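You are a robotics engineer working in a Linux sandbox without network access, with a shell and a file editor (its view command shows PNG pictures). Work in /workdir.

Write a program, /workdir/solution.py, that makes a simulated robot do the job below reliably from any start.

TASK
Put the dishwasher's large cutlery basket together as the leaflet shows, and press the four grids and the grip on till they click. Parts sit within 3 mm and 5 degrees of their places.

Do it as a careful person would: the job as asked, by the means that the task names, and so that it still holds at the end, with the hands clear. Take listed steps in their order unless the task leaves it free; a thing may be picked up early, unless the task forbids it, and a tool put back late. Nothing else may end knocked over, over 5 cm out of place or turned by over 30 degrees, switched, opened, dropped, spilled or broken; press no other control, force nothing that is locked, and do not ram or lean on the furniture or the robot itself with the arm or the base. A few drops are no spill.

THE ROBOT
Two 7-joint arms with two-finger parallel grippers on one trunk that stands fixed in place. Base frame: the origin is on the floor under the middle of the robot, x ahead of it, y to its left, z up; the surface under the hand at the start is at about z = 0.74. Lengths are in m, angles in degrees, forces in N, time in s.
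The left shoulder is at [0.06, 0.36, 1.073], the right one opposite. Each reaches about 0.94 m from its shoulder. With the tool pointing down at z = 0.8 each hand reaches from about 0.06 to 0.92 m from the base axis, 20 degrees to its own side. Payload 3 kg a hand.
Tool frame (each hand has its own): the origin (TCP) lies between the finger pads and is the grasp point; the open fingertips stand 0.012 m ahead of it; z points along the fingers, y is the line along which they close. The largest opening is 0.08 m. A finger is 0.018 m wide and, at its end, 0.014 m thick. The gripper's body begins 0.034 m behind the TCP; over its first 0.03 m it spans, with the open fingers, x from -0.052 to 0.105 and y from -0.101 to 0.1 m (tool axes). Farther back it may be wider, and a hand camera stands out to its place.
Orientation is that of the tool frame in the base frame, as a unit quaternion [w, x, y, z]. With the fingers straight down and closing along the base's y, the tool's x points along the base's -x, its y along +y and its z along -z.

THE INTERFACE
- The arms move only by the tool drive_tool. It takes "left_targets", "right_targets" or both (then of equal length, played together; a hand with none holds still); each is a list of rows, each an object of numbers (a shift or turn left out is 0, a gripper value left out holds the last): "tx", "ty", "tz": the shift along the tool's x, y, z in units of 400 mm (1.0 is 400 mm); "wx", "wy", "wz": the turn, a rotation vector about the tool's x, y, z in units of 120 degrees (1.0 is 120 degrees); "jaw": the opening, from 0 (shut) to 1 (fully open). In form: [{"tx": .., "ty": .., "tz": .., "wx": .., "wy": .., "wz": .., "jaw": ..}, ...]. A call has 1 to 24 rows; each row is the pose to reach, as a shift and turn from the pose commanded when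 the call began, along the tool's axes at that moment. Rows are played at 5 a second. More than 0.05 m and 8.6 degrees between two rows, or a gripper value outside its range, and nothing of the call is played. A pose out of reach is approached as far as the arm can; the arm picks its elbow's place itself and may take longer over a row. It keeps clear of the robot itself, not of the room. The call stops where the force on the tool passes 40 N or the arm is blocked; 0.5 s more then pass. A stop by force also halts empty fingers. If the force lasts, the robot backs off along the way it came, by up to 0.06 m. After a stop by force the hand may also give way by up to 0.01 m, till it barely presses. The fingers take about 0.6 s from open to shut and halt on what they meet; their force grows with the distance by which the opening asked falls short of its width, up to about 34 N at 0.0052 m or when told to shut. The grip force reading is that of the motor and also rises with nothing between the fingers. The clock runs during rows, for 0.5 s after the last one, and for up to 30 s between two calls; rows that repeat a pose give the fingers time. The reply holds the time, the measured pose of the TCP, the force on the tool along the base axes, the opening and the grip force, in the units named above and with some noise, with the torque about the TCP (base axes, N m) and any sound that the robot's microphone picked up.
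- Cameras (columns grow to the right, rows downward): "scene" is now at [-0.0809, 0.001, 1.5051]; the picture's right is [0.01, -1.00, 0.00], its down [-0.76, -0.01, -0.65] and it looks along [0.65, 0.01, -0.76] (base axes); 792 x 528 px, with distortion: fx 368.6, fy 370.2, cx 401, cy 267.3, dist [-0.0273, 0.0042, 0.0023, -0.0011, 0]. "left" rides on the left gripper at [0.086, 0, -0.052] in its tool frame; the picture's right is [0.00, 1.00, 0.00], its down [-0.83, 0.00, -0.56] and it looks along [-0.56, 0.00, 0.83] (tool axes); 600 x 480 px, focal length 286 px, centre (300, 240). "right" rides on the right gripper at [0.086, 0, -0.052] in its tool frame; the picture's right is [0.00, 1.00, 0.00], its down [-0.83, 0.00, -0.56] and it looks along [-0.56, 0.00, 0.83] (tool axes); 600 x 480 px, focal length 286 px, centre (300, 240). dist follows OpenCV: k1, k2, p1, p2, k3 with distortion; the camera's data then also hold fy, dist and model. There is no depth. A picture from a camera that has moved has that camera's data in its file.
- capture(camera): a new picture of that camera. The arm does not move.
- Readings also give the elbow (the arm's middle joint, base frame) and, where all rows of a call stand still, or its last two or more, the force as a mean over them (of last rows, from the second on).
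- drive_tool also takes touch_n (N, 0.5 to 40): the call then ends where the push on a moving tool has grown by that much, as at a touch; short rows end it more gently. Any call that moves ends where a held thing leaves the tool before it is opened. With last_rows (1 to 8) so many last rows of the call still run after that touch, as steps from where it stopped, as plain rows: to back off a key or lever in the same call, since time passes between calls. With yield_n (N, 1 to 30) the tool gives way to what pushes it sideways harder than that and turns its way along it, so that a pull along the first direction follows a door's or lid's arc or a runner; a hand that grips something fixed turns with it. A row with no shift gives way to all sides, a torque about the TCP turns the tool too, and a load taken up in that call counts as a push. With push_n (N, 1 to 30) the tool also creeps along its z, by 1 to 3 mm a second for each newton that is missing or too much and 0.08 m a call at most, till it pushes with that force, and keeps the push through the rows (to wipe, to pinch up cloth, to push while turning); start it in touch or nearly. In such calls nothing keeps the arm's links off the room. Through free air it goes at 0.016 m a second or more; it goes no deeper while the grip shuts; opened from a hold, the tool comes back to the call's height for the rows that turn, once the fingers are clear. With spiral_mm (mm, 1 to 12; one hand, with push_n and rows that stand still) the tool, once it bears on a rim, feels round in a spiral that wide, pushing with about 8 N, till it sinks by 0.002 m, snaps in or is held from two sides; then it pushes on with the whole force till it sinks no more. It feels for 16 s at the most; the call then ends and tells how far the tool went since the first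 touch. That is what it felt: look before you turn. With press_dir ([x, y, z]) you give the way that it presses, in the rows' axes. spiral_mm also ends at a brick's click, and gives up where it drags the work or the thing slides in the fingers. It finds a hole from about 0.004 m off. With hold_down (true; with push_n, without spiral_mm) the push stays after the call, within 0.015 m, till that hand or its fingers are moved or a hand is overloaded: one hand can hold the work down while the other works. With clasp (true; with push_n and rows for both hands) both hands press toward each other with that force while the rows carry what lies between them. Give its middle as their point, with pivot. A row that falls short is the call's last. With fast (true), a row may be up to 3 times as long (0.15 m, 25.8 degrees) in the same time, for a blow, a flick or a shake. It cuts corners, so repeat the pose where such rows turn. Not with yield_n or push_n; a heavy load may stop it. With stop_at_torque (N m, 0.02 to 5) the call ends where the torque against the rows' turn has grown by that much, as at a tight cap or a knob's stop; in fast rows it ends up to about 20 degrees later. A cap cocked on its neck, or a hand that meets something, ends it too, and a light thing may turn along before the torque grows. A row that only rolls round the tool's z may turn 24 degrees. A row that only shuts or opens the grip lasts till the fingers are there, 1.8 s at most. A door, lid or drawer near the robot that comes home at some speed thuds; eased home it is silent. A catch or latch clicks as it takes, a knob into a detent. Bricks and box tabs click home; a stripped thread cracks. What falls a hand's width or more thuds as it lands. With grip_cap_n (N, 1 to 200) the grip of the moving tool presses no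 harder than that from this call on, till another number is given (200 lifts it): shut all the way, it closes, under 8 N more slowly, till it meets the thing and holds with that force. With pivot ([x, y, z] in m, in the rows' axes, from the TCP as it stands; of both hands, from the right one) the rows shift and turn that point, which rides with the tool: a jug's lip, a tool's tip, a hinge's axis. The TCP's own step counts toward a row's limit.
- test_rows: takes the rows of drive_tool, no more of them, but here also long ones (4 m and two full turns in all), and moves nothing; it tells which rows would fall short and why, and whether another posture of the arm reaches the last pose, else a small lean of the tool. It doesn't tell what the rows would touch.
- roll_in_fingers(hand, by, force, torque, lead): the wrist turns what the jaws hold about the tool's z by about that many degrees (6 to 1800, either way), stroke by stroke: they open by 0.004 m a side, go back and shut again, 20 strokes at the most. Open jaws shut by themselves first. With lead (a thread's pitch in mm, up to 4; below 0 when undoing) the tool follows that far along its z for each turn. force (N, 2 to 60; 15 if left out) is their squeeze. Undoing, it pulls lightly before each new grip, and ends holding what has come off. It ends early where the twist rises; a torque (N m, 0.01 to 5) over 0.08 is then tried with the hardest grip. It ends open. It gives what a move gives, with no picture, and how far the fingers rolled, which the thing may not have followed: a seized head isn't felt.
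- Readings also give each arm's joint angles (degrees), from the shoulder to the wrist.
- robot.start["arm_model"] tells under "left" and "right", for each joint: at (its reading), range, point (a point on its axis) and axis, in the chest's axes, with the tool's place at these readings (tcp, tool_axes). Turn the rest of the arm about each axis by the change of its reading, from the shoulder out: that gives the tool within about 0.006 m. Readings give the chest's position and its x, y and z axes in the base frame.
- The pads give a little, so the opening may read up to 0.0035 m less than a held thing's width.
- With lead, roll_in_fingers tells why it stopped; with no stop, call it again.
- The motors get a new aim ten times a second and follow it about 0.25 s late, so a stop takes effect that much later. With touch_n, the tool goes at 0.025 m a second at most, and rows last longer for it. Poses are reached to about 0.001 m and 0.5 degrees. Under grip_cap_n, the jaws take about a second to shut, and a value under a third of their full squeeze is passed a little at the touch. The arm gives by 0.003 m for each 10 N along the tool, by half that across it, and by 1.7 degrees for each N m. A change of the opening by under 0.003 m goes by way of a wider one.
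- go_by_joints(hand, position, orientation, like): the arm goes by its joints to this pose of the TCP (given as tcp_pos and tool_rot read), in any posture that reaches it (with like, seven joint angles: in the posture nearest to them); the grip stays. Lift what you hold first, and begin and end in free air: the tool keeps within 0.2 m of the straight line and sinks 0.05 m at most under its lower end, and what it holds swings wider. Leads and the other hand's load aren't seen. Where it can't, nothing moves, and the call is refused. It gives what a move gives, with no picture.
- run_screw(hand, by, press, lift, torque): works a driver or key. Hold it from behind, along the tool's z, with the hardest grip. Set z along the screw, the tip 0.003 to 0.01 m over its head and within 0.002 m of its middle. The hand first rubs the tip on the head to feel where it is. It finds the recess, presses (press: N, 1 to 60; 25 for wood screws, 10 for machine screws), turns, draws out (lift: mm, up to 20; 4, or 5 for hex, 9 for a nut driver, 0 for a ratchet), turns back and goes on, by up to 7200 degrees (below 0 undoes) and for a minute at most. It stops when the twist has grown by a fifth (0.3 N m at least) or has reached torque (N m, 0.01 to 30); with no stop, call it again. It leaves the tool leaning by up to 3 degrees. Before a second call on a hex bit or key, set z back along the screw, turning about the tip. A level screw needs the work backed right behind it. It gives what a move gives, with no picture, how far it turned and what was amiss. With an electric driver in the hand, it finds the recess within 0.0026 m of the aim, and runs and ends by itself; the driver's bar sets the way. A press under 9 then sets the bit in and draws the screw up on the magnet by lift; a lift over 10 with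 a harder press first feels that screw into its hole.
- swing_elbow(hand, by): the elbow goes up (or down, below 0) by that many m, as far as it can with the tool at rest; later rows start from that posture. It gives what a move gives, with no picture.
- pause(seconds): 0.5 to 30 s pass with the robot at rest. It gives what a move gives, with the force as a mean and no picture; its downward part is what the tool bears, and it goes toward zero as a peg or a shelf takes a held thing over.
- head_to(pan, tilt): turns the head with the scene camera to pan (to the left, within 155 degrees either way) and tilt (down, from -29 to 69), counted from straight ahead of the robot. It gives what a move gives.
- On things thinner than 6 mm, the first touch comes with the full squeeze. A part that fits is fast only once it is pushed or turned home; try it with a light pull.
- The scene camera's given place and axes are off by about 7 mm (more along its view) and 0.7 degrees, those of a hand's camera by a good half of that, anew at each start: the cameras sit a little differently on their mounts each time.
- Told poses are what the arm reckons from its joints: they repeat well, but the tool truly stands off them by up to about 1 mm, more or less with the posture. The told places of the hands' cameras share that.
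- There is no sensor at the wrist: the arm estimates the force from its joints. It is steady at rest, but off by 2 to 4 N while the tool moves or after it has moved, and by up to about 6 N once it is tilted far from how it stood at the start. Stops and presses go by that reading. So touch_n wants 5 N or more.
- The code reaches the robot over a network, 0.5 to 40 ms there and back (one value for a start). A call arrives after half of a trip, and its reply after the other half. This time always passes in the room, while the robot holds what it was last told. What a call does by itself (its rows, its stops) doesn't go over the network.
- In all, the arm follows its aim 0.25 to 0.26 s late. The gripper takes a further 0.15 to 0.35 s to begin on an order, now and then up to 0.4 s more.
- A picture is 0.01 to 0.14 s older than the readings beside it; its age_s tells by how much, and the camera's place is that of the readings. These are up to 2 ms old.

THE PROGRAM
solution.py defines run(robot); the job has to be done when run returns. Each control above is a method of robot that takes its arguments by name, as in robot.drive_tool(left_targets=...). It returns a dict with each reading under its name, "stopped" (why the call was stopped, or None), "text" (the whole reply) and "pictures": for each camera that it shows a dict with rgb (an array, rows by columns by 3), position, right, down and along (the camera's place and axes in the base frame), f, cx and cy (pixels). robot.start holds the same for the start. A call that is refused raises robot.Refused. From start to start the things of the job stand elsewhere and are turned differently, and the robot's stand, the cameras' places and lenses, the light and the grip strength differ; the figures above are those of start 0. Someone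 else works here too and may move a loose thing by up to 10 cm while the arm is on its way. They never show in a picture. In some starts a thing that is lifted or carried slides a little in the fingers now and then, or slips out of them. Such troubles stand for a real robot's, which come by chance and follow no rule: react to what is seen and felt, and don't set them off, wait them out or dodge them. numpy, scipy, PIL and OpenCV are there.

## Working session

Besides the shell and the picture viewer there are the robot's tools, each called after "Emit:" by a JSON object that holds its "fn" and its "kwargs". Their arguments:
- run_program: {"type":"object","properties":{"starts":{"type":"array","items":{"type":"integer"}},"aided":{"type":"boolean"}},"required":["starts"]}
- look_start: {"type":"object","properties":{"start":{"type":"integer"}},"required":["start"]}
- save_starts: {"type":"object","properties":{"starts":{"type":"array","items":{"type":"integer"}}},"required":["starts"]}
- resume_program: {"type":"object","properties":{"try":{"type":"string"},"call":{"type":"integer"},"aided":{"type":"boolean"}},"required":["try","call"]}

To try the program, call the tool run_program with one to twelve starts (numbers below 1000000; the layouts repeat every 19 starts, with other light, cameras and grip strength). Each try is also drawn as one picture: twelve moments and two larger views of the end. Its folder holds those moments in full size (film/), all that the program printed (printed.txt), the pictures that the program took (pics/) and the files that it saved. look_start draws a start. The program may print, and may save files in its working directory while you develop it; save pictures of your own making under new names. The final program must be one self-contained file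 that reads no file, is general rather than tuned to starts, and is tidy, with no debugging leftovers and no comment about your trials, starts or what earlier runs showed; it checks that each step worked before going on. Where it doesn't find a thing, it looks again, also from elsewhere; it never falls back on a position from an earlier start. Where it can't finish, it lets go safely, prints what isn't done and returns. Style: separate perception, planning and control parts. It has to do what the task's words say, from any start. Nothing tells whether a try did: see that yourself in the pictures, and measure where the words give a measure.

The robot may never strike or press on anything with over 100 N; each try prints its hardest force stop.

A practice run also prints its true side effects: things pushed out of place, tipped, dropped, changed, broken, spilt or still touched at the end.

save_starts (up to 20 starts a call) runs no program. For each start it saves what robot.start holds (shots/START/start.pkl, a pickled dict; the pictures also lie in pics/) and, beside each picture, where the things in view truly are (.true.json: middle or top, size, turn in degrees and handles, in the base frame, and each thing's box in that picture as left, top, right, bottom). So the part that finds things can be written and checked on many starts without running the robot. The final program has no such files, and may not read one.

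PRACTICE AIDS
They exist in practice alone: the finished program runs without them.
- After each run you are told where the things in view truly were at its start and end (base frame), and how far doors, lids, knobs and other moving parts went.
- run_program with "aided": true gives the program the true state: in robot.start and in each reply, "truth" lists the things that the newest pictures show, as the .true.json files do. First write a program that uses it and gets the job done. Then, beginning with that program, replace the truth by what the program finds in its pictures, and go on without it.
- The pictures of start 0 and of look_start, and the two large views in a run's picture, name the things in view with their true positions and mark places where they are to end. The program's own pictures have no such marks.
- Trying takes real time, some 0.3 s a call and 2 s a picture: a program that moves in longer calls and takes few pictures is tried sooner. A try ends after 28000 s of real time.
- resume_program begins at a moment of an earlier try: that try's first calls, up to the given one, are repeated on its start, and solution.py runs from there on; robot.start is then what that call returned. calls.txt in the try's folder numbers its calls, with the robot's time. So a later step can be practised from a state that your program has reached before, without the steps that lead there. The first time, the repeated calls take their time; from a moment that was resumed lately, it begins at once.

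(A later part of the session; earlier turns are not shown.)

View /workdir/pics/mont0.png

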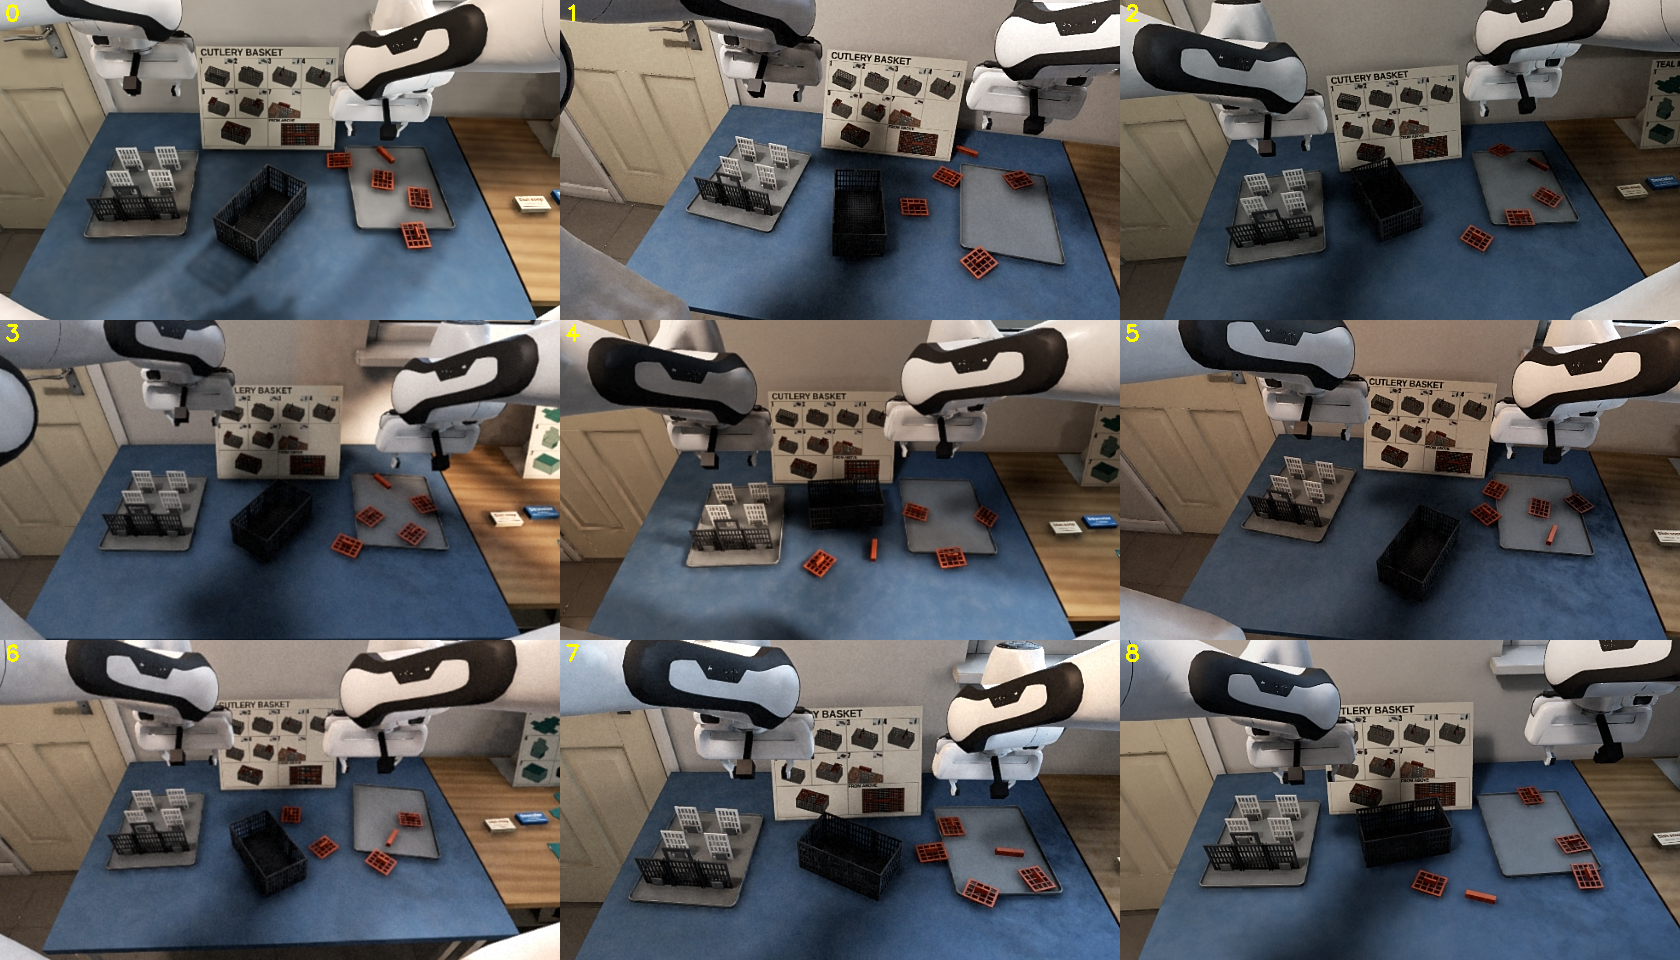

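View /workdir/pics/mont1.png

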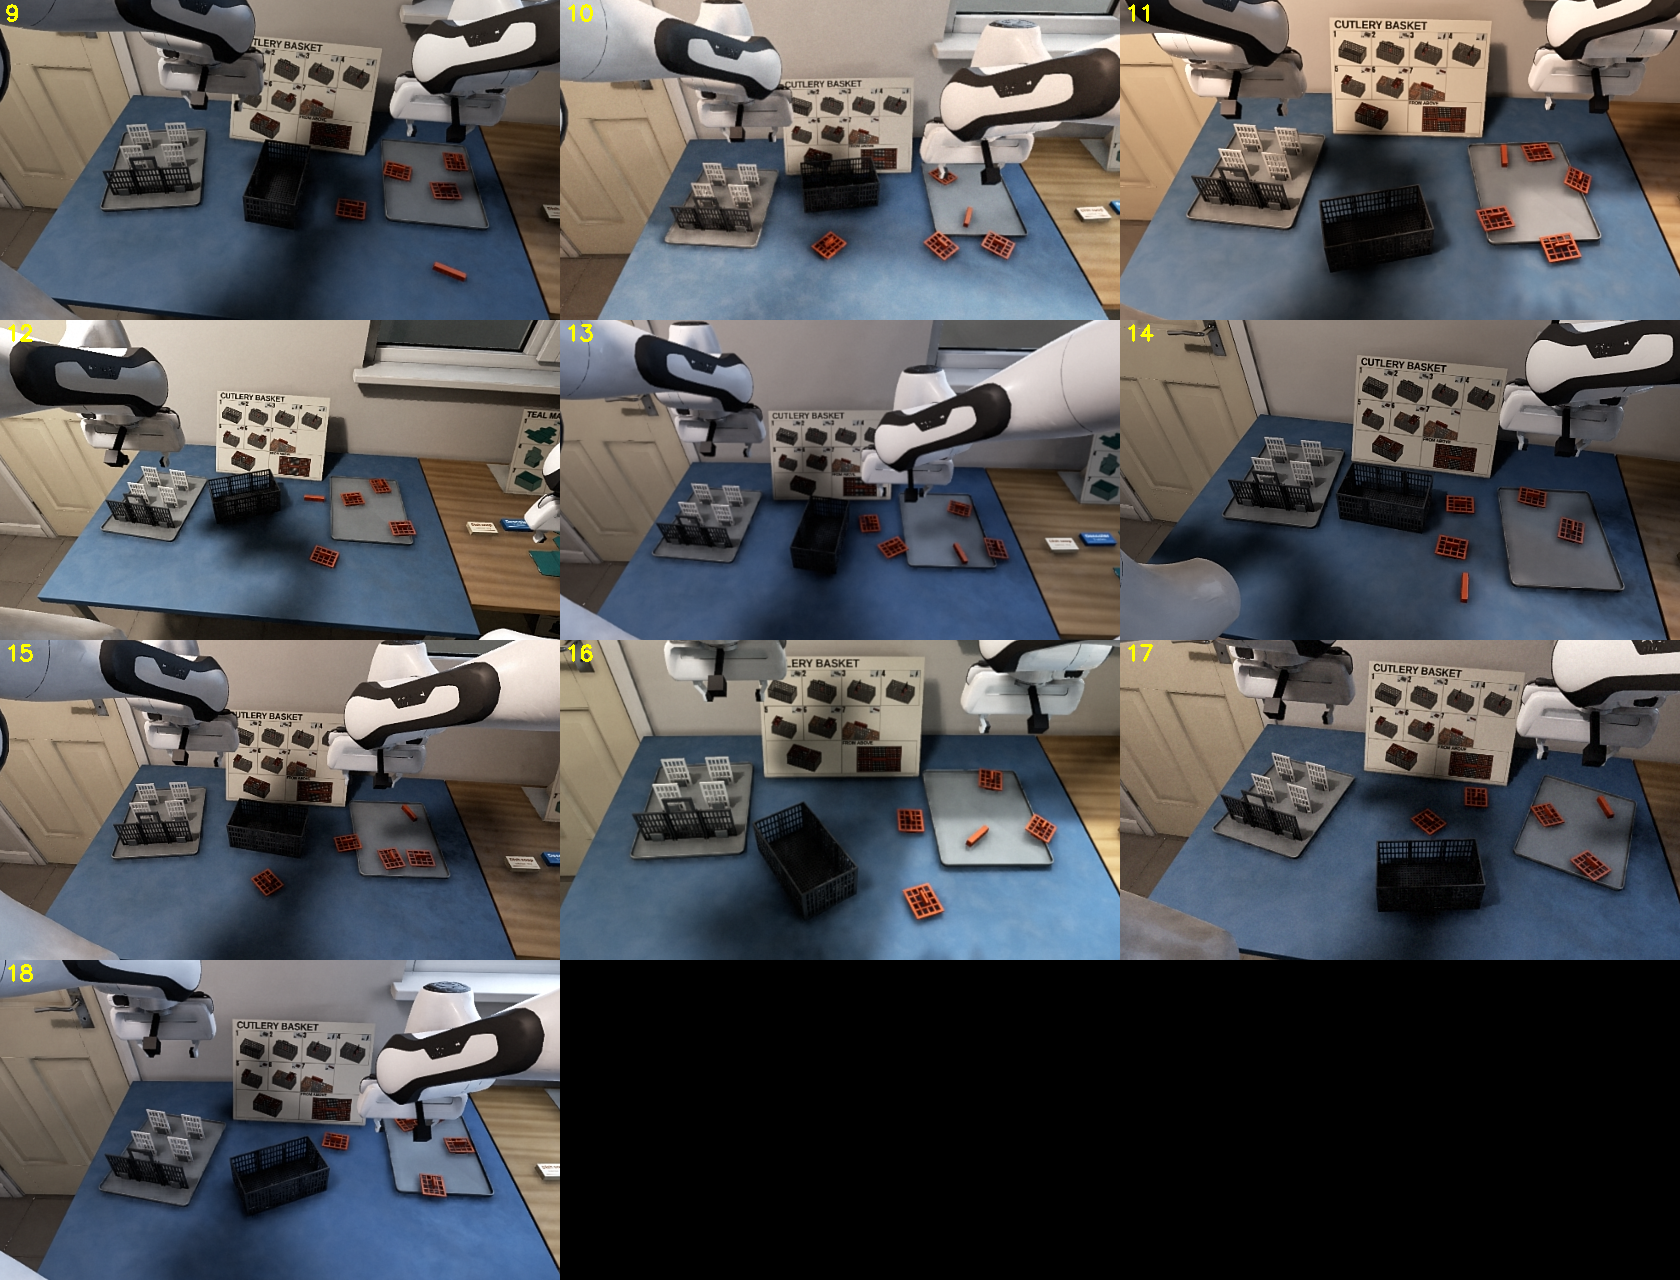

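```bash
cd /workdir; python3 -c "
import json
for i in range(19):
    t=json.load(open(f'shots/{i}/pics/000_scene.true.json'))['things']
    print('---',i)
    for o in t: print('  ',o['name'][:14].ljust(14),o.get('centre'),o.get('size'),o.get('yaw'),o.get('tilt'),o.get('foot_top_z'),{k:v for k,v in o.items() if k not in ('name','centre','size','yaw','tilt','foot_top_z','box')} or '')
" > truths.txt; sed -n '/--- 12/,$p' truths.txt | grep -vE "spoon|small" ; grep spoon truths.txt | awk '{print $3,$4,$5,$9,$10}' | tr '\n' ' '; python3 -c "
import pickle
for i in range(19):
    s=pickle.load(open(f'shots/{i}/start.pkl','rb'))
    print(i,s['left_tcp_pos'],s['right_tcp_pos'],s['right_tool_rot'],s['head pan, tilt'],s['pictures']['scene']['f'],s['pictures']['left']['f'],s['pictures']['right']['f'],s['pictures']['scene']['position'], s['chest position'])
"; pip list 2>/dev/null
```

```text
--- 12
   large cutlery  [0.75, 0.207, 0.786] [0.224, 0.128, 0.092] -68.0 0 [0.74, 0.832] 
   handle wall    [0.625, 0.528, 0.808] [0.217, 0.014, 0.128] -96.0 0 [0.744, 0.872] 
   handle grip    [0.803, -0.037, 0.748] [0.072, 0.014, 0.016] -92.0 0 [0.74, 0.756] 
   teal mailer le [0.581, -0.761, 0.741] None None None None {'handles': [[0.581, -0.732, 0.741]], 'moves': 'turns', 'axis': [1.0, 0.0, 0.0], 'pivot': [0.581, -0.797, 0.741], 'now': 0.0, 'shut_open': [90.0, 0.0]}
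   dish soap bar  [0.705, -0.6, 0.748] [0.085, 0.046, 0.017] -87.0 0 [0.74, 0.757] 
   teal mailer le [0.581, -0.8, 0.741] None None None None {'moves': 'turns', 'axis': [1.0, 0.0, 0.0], 'pivot': [0.581, -0.803, 0.741], 'now': 0.0, 'shut_open': [90.0, 0.0]}
   teal mailer le [0.494, -0.857, 0.741] None None None None {'handles': [[0.498, -0.839, 0.741]], 'moves': 'turns', 'axis': [1.0, 0.0, 0.0], 'pivot': [0.492, -0.88, 0.741], 'now': -0.0, 'shut_open': [90.0, 0.0]}
   teal mailer le [0.581, -0.84, 0.741] None None None None {'moves': 'turns', 'axis': [1.0, 0.0, 0.0], 'pivot': [0.581, -0.876, 0.741], 'now': -0.0, 'shut_open': [90.0, 0.0]}
--- 13
   large cutlery  [0.596, 0.09, 0.786] [0.224, 0.128, 0.092] -8.0 0 [0.74, 0.832] 
   handle wall    [0.568, 0.477, 0.808] [0.217, 0.014, 0.128] -94.0 0 [0.744, 0.872] 
   handle grip    [0.558, -0.328, 0.752] [0.072, 0.014, 0.016] -167.0 0 [0.744, 0.76] 
   parts tray     [0.673, -0.295, 0.746] [0.26, 0.33, 0.013] -90.0 0 [0.74, 0.753] 
   parts tray     [0.673, 0.47, 0.754] [0.26, 0.33, 0.028] -94.0 0 [0.74, 0.768] 
   cutlery basket [0.894, 0.079, 0.873] [0.42, 0.193, 0.265] -88.0 0 [0.74, 1.005] 
--- 14
   large cutlery  [0.645, 0.187, 0.786] [0.224, 0.128, 0.092] -93.0 0 [0.74, 0.832] 
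   handle wall    [0.592, 0.484, 0.808] [0.217, 0.014, 0.128] -88.0 0 [0.744, 0.872] 
   handle grip    [0.428, -0.041, 0.748] [0.072, 0.014, 0.016] 2.0 0 [0.74, 0.756] 
   parts tray     [0.632, -0.255, 0.746] [0.26, 0.33, 0.013] -83.0 0 [0.74, 0.753] 
--- 15
   large cutlery  [0.654, 0.111, 0.786] [0.224, 0.128, 0.092] -98.0 0 [0.74, 0.832] 
   handle wall    [0.599, 0.456, 0.808] [0.217, 0.014, 0.128] -81.0 0 [0.744, 0.872] 
   handle grip    [0.803, -0.351, 0.752] [0.072, 0.014, 0.016] -156.0 0 [0.744, 0.76] 
   parts tray     [0.692, -0.286, 0.746] [0.26, 0.33, 0.013] -87.0 0 [0.74, 0.753] 
   parts tray     [0.703, 0.473, 0.754] [0.26, 0.33, 0.028] -81.0 0 [0.74, 0.768] 
--- 16
   large cutlery  [0.504, 0.061, 0.786] [0.224, 0.128, 0.092] -149.0 0 [0.74, 0.832] 
   handle wall    [0.603, 0.337, 0.808] [0.217, 0.014, 0.128] -87.0 0 [0.744, 0.872] 
   handle grip    [0.596, -0.345, 0.752] [0.072, 0.014, 0.016] 132.0 0 [0.744, 0.76] 
   parts tray     [0.675, -0.375, 0.746] [0.26, 0.33, 0.013] -90.0 0 [0.74, 0.753] 
   parts tray     [0.708, 0.342, 0.754] [0.26, 0.33, 0.028] -87.0 0 [0.74, 0.768] 
   cutlery basket [0.92, -0.025, 0.873] [0.42, 0.193, 0.265] -90.0 0 [0.74, 1.005] 
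--- 17
   large cutlery  [0.442, 0.047, 0.786] [0.224, 0.128, 0.092] 101.0 0 [0.74, 0.832] 
   handle wall    [0.549, 0.483, 0.808] [0.217, 0.014, 0.128] -102.0 0 [0.744, 0.872] 
   handle grip    [0.772, -0.399, 0.752] [0.072, 0.014, 0.016] 15.0 0 [0.744, 0.76] 
   parts tray     [0.651, 0.461, 0.754] [0.26, 0.33, 0.028] -102.0 0 [0.74, 0.768] 
   parts tray     [0.691, -0.319, 0.746] [0.26, 0.33, 0.013] -107.0 0 [0.74, 0.753] 
--- 18
   large cutlery  [0.545, 0.024, 0.786] [0.224, 0.128, 0.092] 113.0 0 [0.74, 0.832] 
   handle wall    [0.546, 0.375, 0.808] [0.217, 0.014, 0.128] -101.0 0 [0.744, 0.872] 
   handle grip    [0.816, -0.477, 0.752] [0.072, 0.014, 0.016] -56.0 0 [0.744, 0.76] 
   parts tray     [0.649, 0.355, 0.754] [0.26, 0.33, 0.028] -101.0 0 [0.74, 0.768] 
   parts tray     [0.684, -0.424, 0.746] [0.26, 0.33, 0.013] -92.0 0 [0.74, 0.753] 
[0.77, -0.174, 0.756] -93.0 6 [0.688, -0.294, 0.756] 169.0 0 [0.619, -0.386, 0.756] -7.0 0 [0.489, -0.346, 0.756] 5.0 6 [0.752, -0.173, 0.755] 60.0 5 [0.612, -0.077, 0.752] 98.0 0 [0.775, -0.385, 0.757] 119.0 2 [0.454, -0.242, 0.755] 135.0 5 [0.533, -0.407, 0.758] 85.0 3 [0.845, -0.446, 0.758] -56.0 10 [0.476, -0.267, 0.752] -132.0 0 [0.606, -0.522, 0.756] 42.0 0 [0.547, -0.191, 0.755] 58.0 6 [0.663, -0.278, 0.757] 133.0 2 [0.718, -0.458, 0.757] -163.0 2 [0.593, -0.39, 0.756] 135.0 0 [0.674, -0.244, 0.757] 67.0 2 [0.476, 0.057, 0.752] -36.0 0 [0.492, -0.315, 0.756] 96.0 7 [0.653, -0.465, 0.758] 141.0 11 [0.688, -0.338, 0.756] 164.0 0 [0.756, -0.205, 0.758] 152.0 0 [0.646, -0.169, 0.755] -141.0 5 [0.72, -0.463, 0.758] -145.0 0 [0.513, -0.317, 0.755] 47.0 5 [0.578, -0.154, 0.752] 128.0 0 [0.689, -0.458, 0.756] -100.0 0 [0.728, -0.064, 0.752] -7.0 0 [0.796, -0.297, 0.756] 4.0 0 [0.694, -0.226, 0.755] -83.0 5 [0.557, -0.323,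 0.758] 60.0 0 [0.603, -0.472, 0.757] -163.0 2 [0.868, -0.467, 0.758] 5.0 2 [0.552, -0.122, 0.752] -117.0 0 [0.658, -0.521, 0.756] 99.0 0 [0.544, -0.515, 0.756] -1.0 7 [0.765, -0.232, 0.757] 77.0 2 [0.701, -0.356, 0.756] 95.0 0 [0.826, -0.405, 0.756] 0.0 0 [0.607, -0.098, 0.752] 84.0 0 [0.833, -0.338, 0.756] 36.0 0 [0.548, 0.034, 0.752] -43.0 0 [0.541, -0.271, 0.755] 38.0 5 [0.541, -0.427, 0.755] 53.0 5 [0.759, -0.327, 0.756] -80.0 0 [0.525, -0.189, 0.758] -75.0 2 [0.658, -0.412, 0.758] 156.0 11 [0.451, -0.324, 0.756] 103.0 7 [0.81, -0.175, 0.756] 104.0 0 [0.894, -0.284, 0.757] -166.0 1 [0.538, -0.073, 0.752] -109.0 0 [0.677, -0.329, 0.758] 97.0 2 [0.575, -0.126, 0.755] -62.0 5 [0.678, -0.057, 0.752] 7.0 0 [0.759, -0.367, 0.756] -112.0 0 [0.582, -0.442, 0.756] 178.0 8 [0.755, -0.203, 0.757] -97.0 2 [0.54, 0.0, 0.752] 86.0 0 [0.65, -0.298, 0.756] -11.0 0 [0.694, -0.008, 0.752] 96.0 0 [0.59, -0.261, 0.756] 15.0 0 [0.475, 0.097, 0.752] 43.0 0 [0.643, -0.134, 0.756] -78.0 6 [0.599, -0.348, 0.756] -87.0 0 [0.618, -0.506, 0.758] 142.0 11 [0.651, -0.191, 0.752] 177.0 0 [0.799, -0.426, 0.757] 165.0 2 [0.417, -0.19, 0.752] -162.0 0 [0.756, -0.05, 0.752] -177.0 0 [0.641, 0.068, 0.752] 50.0 0 [0.714, -0.24, 0.757] -154.0 2 [0.558, -0.331, 0.757] -139.0 2 [0.714, -0.141, 0.752] 78.0 0 [0.545, -0.388, 0.758] 173.0 2 [0.701, -0.506, 0.756] -87.0 0 [0.797, -0.378, 0.756] -70.0 0 0 [0.6183, 0.2758, 1.0801] [0.5686, -0.1972, 1.0196] [0.001, -0.004, 1.0, -0.001] [0.7, 49.1] 368.6 286.5 286.5 [-8.0900e-02  1.0000e-03  1.5051e+00] [0.0001, -0.0001, 1.0729]
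1 [0.5685, 0.2675, 1.0919] [0.5619, -0.2203, 1.0805] [0.001, 0.0, 1.0, 0.0] [10.1, 49.6] 356.3 286.5 286.5 [-0.0827  0.0144  1.5044] [-0.0, 0.0, 1.0729]
2 [0.5342, 0.1922, 1.0542] [0.5811, -0.3035, 1.0838] [0.0, -0.001, 1.0, 0.0] [-6.6, 47.8] 342.7 286.5 286.5 [-0.08   -0.0097  1.5071] [-0.0001, 0.0001, 1.0731]
3 [0.6592, 0.2008, 1.078] [0.5397, -0.3049, 1.0471] [0.001, -0.001, 1.0, 0.0] [0.4, 46.5] 344.6 286.5 286.5 [-7.8300e-02  5.0000e-04  1.5089e+00] [0.0001, 0.0001, 1.0729]
4 [0.5112, 0.2397, 1.0743] [0.5316, -0.1914, 1.0838] [0.0, 0.0, 1.0, 0.0] [-0.5, 48.1] 333.7 286.5 286.5 [-7.9800e-02 -7.0000e-04  1.5067e+00] [-0.0, -0.0, 1.0732]
5 [0.509, 0.2377, 1.104] [0.54, -0.2107, 1.058] [0.0, -0.001, 1.0, 0.0] [5.9, 49.7] 334.9 286.5 286.5 [-0.0819  0.0084  1.5043] [-0.0001, -0.0002, 1.073]
6 [0.5675, 0.1807, 1.0736] [0.5083, -0.2083, 1.0886] [0.0, -0.001, 1.0, 0.0] [-1.5, 48.7] 325.8 286.5 286.5 [-0.0805 -0.0023  1.5057] [0.0001, 0.0, 1.073]
7 [0.5674, 0.1579, 1.0863] [0.6141, -0.2718, 1.014] [0.0, 0.0, 1.0, 0.0] [0.4, 44.7] 418.1 286.5 286.5 [-7.6600e-02  6.0000e-04  1.5117e+00] [0.0001, -0.0, 1.0731]
8 [0.6102, 0.1324, 1.0357] [0.5272, -0.3676, 1.1122] [0.0, 0.0, 1.0, -0.001] [-4.2, 45.5] 404.1 286.5 286.5 [-0.0776 -0.0063  1.5105] [-0.0001, 0.0001, 1.0731]
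9 [0.5889, 0.2212, 1.0535] [0.5741, -0.2287, 1.0333] [0.0, 0.0, 1.0, 0.0] [7.2, 48.1] 387.7 286.5 286.5 [-0.0805  0.0105  1.5066] [0.0, -0.0001, 1.0728]
10 [0.6307, 0.2059, 1.0426] [0.4901, -0.2556, 1.0475] [0.0, 0.0, 1.0, 0.001] [-0.2, 44.9] 354.4 286.5 286.5 [-7.6800e-02 -3.0000e-04  1.5114e+00] [-0.0002, 0.0, 1.0733]
11 [0.5493, 0.3022, 1.0295] [0.6165, -0.3122, 1.0104] [0.0, -0.001, 1.0, 0.0] [3.1, 49.8] 411.5 286.5 286.5 [-0.0816  0.0044  1.5041] [0.0001, -0.0001, 1.0731]
12 [0.4842, 0.3633, 1.1024] [0.4267, -0.5649, 1.0057] [0.0, -0.001, 1.0, -0.001] [6.0, 45.7] 320.7 286.5 286.5 [-0.078   0.009   1.5101] [-0.0, 0.0001, 1.073]
13 [0.6033, 0.3128, 1.0626] [0.5293, -0.1202, 1.0083] [0.0, -0.001, 1.0, 0.0] [3.3, 46.5] 323.1 286.5 286.5 [-0.0784  0.005   1.5091] [0.0002, 0.0, 1.073]
14 [0.3048, 0.702, 1.0126] [0.5564, -0.1512, 1.0616] [0.0, 0.0, 1.0, 0.0] [10.4, 48.1] 393.2 286.5 286.5 [-0.0812  0.0152  1.5067] [-0.0001, -0.0001, 1.073]
15 [0.5749, 0.262, 1.0681] [0.5528, -0.1364, 1.0519] [0.0, -0.001, 1.0, 0.0] [4.0, 47.8] 334.1 286.5 286.5 [-0.0797  0.0059  1.5072] [0.0, 0.0001, 1.0731]
16 [0.6367, 0.1769, 1.0952] [0.6022, -0.3336, 1.0497] [0.0, -0.001, 1.0, 0.0] [-0.5, 48.7] 428.1 286.5 286.5 [-8.0500e-02 -8.0000e-04  1.5057e+00] [0.0001, 0.0001, 1.0732]
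17 [0.5236, 0.3006, 1.1079] [0.5013, -0.1759, 1.0939] [-0.001, 0.0, 1.0, 0.0] [10.0, 49.6] 396.9 286.5 286.5 [-0.0826  0.0144  1.5044] [-0.0001, 0.0001, 1.0731]
18 [0.6149, 0.2544, 1.102] [0.4902, -0.2354, 1.007] [-0.001, -0.001, 1.0, 0.0] [1.8, 47.4] 364.3 286.5 286.5 [-0.0792  0.0026  1.5077] [0.0001, 0.0, 1.0729]
```

```bash
mkdir -p /workdir/dev && cd /workdir/dev && cat > base.py <<'EOF'
import numpy as np, cv2, pickle, time
from scipy.spatial.transform import Rotation as Rot

def quat_R(q): return Rot.from_quat([q[1],q[2],q[3],q[0]]).as_matrix()
def Rz(a): return Rot.from_euler('z',a,degrees=True).as_matrix()
def Ry(a): return Rot.from_euler('y',a,degrees=True).as_matrix()
def Rx(a): return Rot.from_euler('x',a,degrees=True).as_matrix()
DOWN=np.diag([-1.,1,-1])
CAMP=np.array([0.086,0,-0.052]); CAMA=np.array([-0.5618,0,0.8272])
class Bot:
    def __init__(s,robot):
        s.r=robot; s.last=robot.start; s.n=0; s.truth=robot.start.get('truth')
    def upd(s,r):
        if 'left_tcp_pos' in r: s.last=r
        if r.get('truth'): s.truth=r['truth']
        return r
    def pose(s,h): return np.array(s.last[h+'_tcp_pos']),quat_R(s.last[h+'_tool_rot'])
    def go(s,h,p,R=None,jaw=None,step=0.04,ang=8,hold=0,**kw):
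        p0,R0=s.pose(h)
        if R is None: R=R0
        d=R0.T@(np.array(p)-p0); w=Rot.from_matrix(R0.T@R).as_rotvec(degrees=True)
        n=max(1,int(np.ceil(max(np.linalg.norm(d)/step,np.linalg.norm(w)/ang))))
        if n>24-hold:
            f=(24-hold)/n*0.99
            s.go(h,p0+R0@d*f,R0@Rot.from_rotvec(w*f,degrees=True).as_matrix(),jaw,step,ang,**kw)
            return s.go(h,p,R,jaw,step,ang,hold,**kw)
        rows=[]
        for i in list(range(1,n+1))+[n]*hold:
            f=i/n
            row=dict(zip(('tx','ty','tz','wx','wy','wz'),map(float,np.r_[d*f/0.4,w*f/120])))
            if jaw is not None: row['jaw']=jaw
            rows.append(row)
        r=s.upd(s.r.drive_tool(**{h+'_targets':rows},**kw))
        p1,R1=s.pose(h)
        print(h,'t',r['time'],'err',np.round((p1-p)*1000,1),round(np.degrees(Rot.from_matrix(R1.T@R).magnitude()),2),'F',r[h+'_contact_force'],'gap',r[h+'_finger_gap'],r['stopped'],list(r.get('pictures',{})))
        return r
    def look(s,h,target,dist,yaw=0,pitch=0,name=None):
        R=Rz(yaw)@Ry(-pitch)@DOWN
        p=np.array(target)-R@CAMA*dist-R@CAMP
        s.go(h,p,R)
        return s.snap(h,name)
    def snap(s,cam,name=None):
        r=s.upd(s.r.capture(camera=cam))
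        pic=r['pictures'][cam]
        if name: cv2.imwrite(name+'.png',pic['rgb'][...,::-1])
        return pic
EOF
cat > e1.py <<'EOF'
def run(robot):
    b=Bot(robot)
    r=robot.capture(camera='left'); print(r.keys()); print(r['text']); print(r['truth'])
    b.go('right',[0.45,-0.4,1.05])
    r=b.go('left',[0.55,0.2,1.08]); print(r['text'])
    L=np.array([0.92,0.03,0.88])
    b.look('left',L,0.33,0,30,'leaf_all')
    for i,(dy,dz) in enumerate([(0.11,0.07),(-0.11,0.07),(-0.11,0.0),(0.11,0.0),(0.11,-0.06),(-0.11,-0.06)]):
        b.look('left',L+[dz*0.4,dy,dz],0.2,0,25,'leaf_%d'%i)
EOF
cat base.py e1.py > ../solution.py
```

```text
(no output)
```

Emit:
{"fn": "run_program", "kwargs": {"starts": [0], "aided": true}}

```text
start 0: the program ran to its end; ended at 16 s after 17 calls; force stops 0; side effects: none; picture: runs/003_start0/film.png
truly, at the start (base frame, m): large cutlery basket middle [0.533, 0.048, 0.786], turned -33.0 degrees; handle wall middle [0.534, 0.379, 0.808], turned -87.0 degrees; small divider middle [0.626, 0.439, 0.788], turned -87.0 degrees; small divider middle [0.631, 0.329, 0.788], turned -87.0 degrees; small divider middle [0.721, 0.444, 0.788], turned -87.0 degrees; small divider middle [0.726, 0.334, 0.788], turned -87.0 degrees; spoon grid middle [0.77, -0.174, 0.756], turned -93.0 degrees; spoon grid middle [0.688, -0.294, 0.756], turned 169.0 degrees; spoon grid middle [0.619, -0.386, 0.756], turned -7.0 degrees; spoon grid middle [0.489, -0.346, 0.756], turned 5.0 degrees; handle grip middle [0.799, -0.321, 0.752], turned 29.0 degrees; parts tray middle [0.677, -0.327, 0.746], turned -89.0 degrees; parts tray middle [0.639, 0.385, 0.754], turned -87.0 degrees
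truly, at the end (base frame, m): large cutlery basket middle [0.533, 0.048, 0.786], turned -33.0 degrees; small divider middle [0.721, 0.444, 0.788], turned -87.0 degrees; spoon grid middle [0.77, -0.174, 0.756], turned -93.0 degrees; spoon grid middle [0.688, -0.294, 0.756], turned 169.0 degrees; spoon grid middle [0.619, -0.386, 0.756], turned -7.0 degrees; spoon grid middle [0.489, -0.346, 0.756], turned 5.0 degrees; handle grip middle [0.799, -0.321, 0.752], turned 29.0 degrees; cutlery basket leaflet middle [0.922, 0.047, 0.873], turned -89.0 degrees; parts tray middle [0.677, -0.327, 0.746], turned -89.0 degrees
on grid', 'centre': [0.77, -0.174, 0.756], 'size': [0.074, 0.061, 0.025], 'yaw': -93.0, 'tilt': 6, 'foot_top_z': [0.739, 0.773]}, {'name': 'spoon grid', 'centre': [0.688, -0.294, 0.756], 'size': [0.074, 0.061, 0.025], 'yaw': 169.0, 'tilt': 0, 'foot_top_z': [0.744, 0.769]}, {'name': 'spoon grid', 'centre': [0.619, -0.386, 0.756], 'size': [0.074, 0.061, 0.025], 'yaw': -7.0, 'tilt': 0, 'foot_top_z': [0.744, 0.769]}, {'name': 'spoon grid', 'centre': [0.489, -0.346, 0.756], 'size': [0.074, 0.061, 0.025], 'yaw': 5.0, 'tilt': 6, 'foot_top_z': [0.739, 0.773]}, {'name': 'handle grip', 'centre': [0.799, -0.321, 0.752], 'size': [0.072, 0.014, 0.016], 'yaw': 29.0, 'tilt': 0, 'foot_top_z': [0.744, 0.76]}, {'name': 'parts tray', 'centre': [0.677, -0.327, 0.746], 'size': [0.26, 0.33, 0.013], 'yaw': -89.0, 'tilt': 0, 'foot_top_z': [0.74, 0.753]}, {'name': 'parts tray', 'centre': [0.639, 0.385, 0.754], 'size': [0.26, 0.33, 0.028], 'yaw': -87.0, 'tilt': 0, 'foot_top_z': [0.74, 0.768]}]
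right t 1.8 err [-1.1  0.2 -0.7] 0.11 F [-1.6, 1.0, -0.5] gap 0.0801 None []
left t 3.0 err [-0.2 -0.6  0. ] 0.2 F [2.5, -0.9, 3.1] gap 0.0801 None []
time: 3.0
left_tcp_pos: [0.5498, 0.1994, 1.08]
left_tool_rot: [0.001, 0.0, 1.0, 0.001]
left_contact_force: [2.5, -0.9, 3.1]
left_ft_torque: [0.03, 0.19, 0.01]
left_finger_gap: 0.0801
left_grasp_force: 0.0
left_joint angles: [9.6, -5.9, 8.3, 124.1, 0.8, 61.7, 17.5]
left_elbow: [0.1059, 0.3402, 1.396]
right_tcp_pos: [0.4492, -0.3995, 1.0495]
right_tool_rot: [0.0, -0.003, 1.0, -0.002]
right_contact_force: [-1.0, 0.5, -0.5]
right_ft_torque: [-0.24, -0.18, 0.08]
right_finger_gap: 0.0801
right_grasp_force: 0.1
right_joint angles: [2.4, -26.4, -7.9, 148.6, -4.4, 57.7, -2.6]
right_elbow: [-0.0071, -0.374, 1.392]
left joints allow a turn about the tool's z of: [220.0, -100.0]
chest position: [0.0003, 0.0, 1.0729]
chest axes: [[1.0, 0.0, -0.0002], [0.0, 1.0, -0.0001], [0.0002, 0.0001, 1.0]]
head pan, tilt: [0.7, 49.1]
left t 4.9 err [-0.4 -0.2  0.4] 0.26 F [1.3, 0.6, 2.5] gap 0.0801 None []
left t 6.5 err [ 0.  -0.3  0.6] 0.23 F [1.2, -1.9, 3.4] gap 0.0801 None []
left t 8.6 err [-6.000e-01  1.332e+02 -1.000e-01] 0.24 F [2.1, -1.6, 1.2] gap 0.0801 None []
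left t 9.6 err [ 22.4 117.2  60.5] 0.24 F [1.0, -0.3, 1.5] gap 0.0801 None []
left t 12.1 err [-0.3 -0.4  0. ] 0.41 F [0.8, -0.5, 0.3] gap 0.0801 None []
left t 13.0 err [0.2 0.8 0.3] 0.29 F [-0.2, -0.5, 2.1] gap 0.0801 None []
left t 15.7 err [-1.1  8.8 -0.1] 0.12 F [0.4, -1.5, 4.2] gap 0.0801 None []
```

```bash
cd /workdir/runs/003_start0; ls . pics; cat calls.txt | head -30; head -c 1500 printed.txt; python3 -c "
import cv2,numpy as np
for n in ['leaf_all']+['leaf_%d'%i for i in range(6)]:
    im=cv2.imread(n+'.png')[::-1,::-1]
    cv2.imwrite('/workdir/pics/'+n+'.png',cv2.resize(im,None,fx=2.2,fy=2.2,interpolation=cv2.INTER_CUBIC))
"
```

```text
.:
calls.txt
film
film.png
leaf_0.png
leaf_1.png
leaf_2.png
leaf_3.png
leaf_4.png
leaf_5.png
leaf_all.png
pics
printed.txt
solution.py

pics:
000_left.json
000_left.png
000_right.json
000_right.png
000_scene.json
000_scene.png
001_left.json
001_left.png
005_left.json
005_left.png
008_left.json
008_left.png
010_left.json
010_left.png
012_left.json
012_left.png
015_left.json
015_left.png
017_left.json
017_left.png
019_left.json
019_left.png
1 0.1 s capture
2 1.8 s drive_tool
3 3.0 s drive_tool
4 4.9 s drive_tool
5 4.9 s capture
6 6.5 s drive_tool
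7 6.5 s capture
8 8.6 s drive_tool
9 8.7 s capture
10 9.6 s drive_tool
11 9.6 s capture
12 12.1 s drive_tool
13 12.1 s capture
14 13.0 s drive_tool
15 13.1 s capture
16 15.7 s drive_tool
17 15.7 s capture
dict_keys(['stopped', 'text', 'taken', 'truth', 'pictures'])
taken
[{'name': 'large cutlery basket', 'centre': [0.533, 0.048, 0.786], 'size': [0.224, 0.128, 0.092], 'yaw': -33.0, 'tilt': 0, 'foot_top_z': [0.74, 0.832]}, {'name': 'handle wall', 'centre': [0.534, 0.379, 0.808], 'size': [0.217, 0.014, 0.128], 'yaw': -87.0, 'tilt': 0, 'foot_top_z': [0.744, 0.872]}, {'name': 'small divider', 'centre': [0.626, 0.439, 0.788], 'size': [0.058, 0.003, 0.088], 'yaw': -87.0, 'tilt': 0, 'foot_top_z': [0.744, 0.832]}, {'name': 'small divider', 'centre': [0.631, 0.329, 0.788], 'size': [0.058, 0.003, 0.088], 'yaw': -87.0, 'tilt': 0, 'foot_top_z': [0.744, 0.832]}, {'name': 'small divider', 'centre': [0.721, 0.444, 0.788], 'size': [0.058, 0.003, 0.088], 'yaw': -87.0, 'tilt': 0, 'foot_top_z': [0.744, 0.832]}, {'name': 'small divider', 'centre': [0.726, 0.334, 0.788], 'size': [0.058, 0.003, 0.088], 'yaw': -87.0, 'tilt': 0, 'foot_top_z': [0.744, 0.832]}, {'name': 'spoon grid', 'centre': [0.77, -0.174, 0.756], 'size': [0.074, 0.061, 0.025], 'yaw': -93.0, 'tilt': 6, 'foot_top_z': [0.739, 0.773]}, {'name': 'spoon grid', 'centre': [0.688, -0.294, 0.756], 'size': [0.074, 0.061, 0.025], 'yaw': 169.0, 'tilt': 0, 'foot_top_z': [0.744, 0.769]}, {'name': 'spoon grid', 'centre': [0.619, -0.386, 0.756], 'size': [0.074, 0.061, 0.025], 'yaw': -7.0, 'tilt': 0, 'foot_top_z': [0.744, 0.769]}, {'name': 'spoon grid', 'centre': [0.489, -0.346, 0.756], 'size': [0.074, 0.061, 0.025], 'yaw': 5.0, 'tilt': 6, 'foot_top_z
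```

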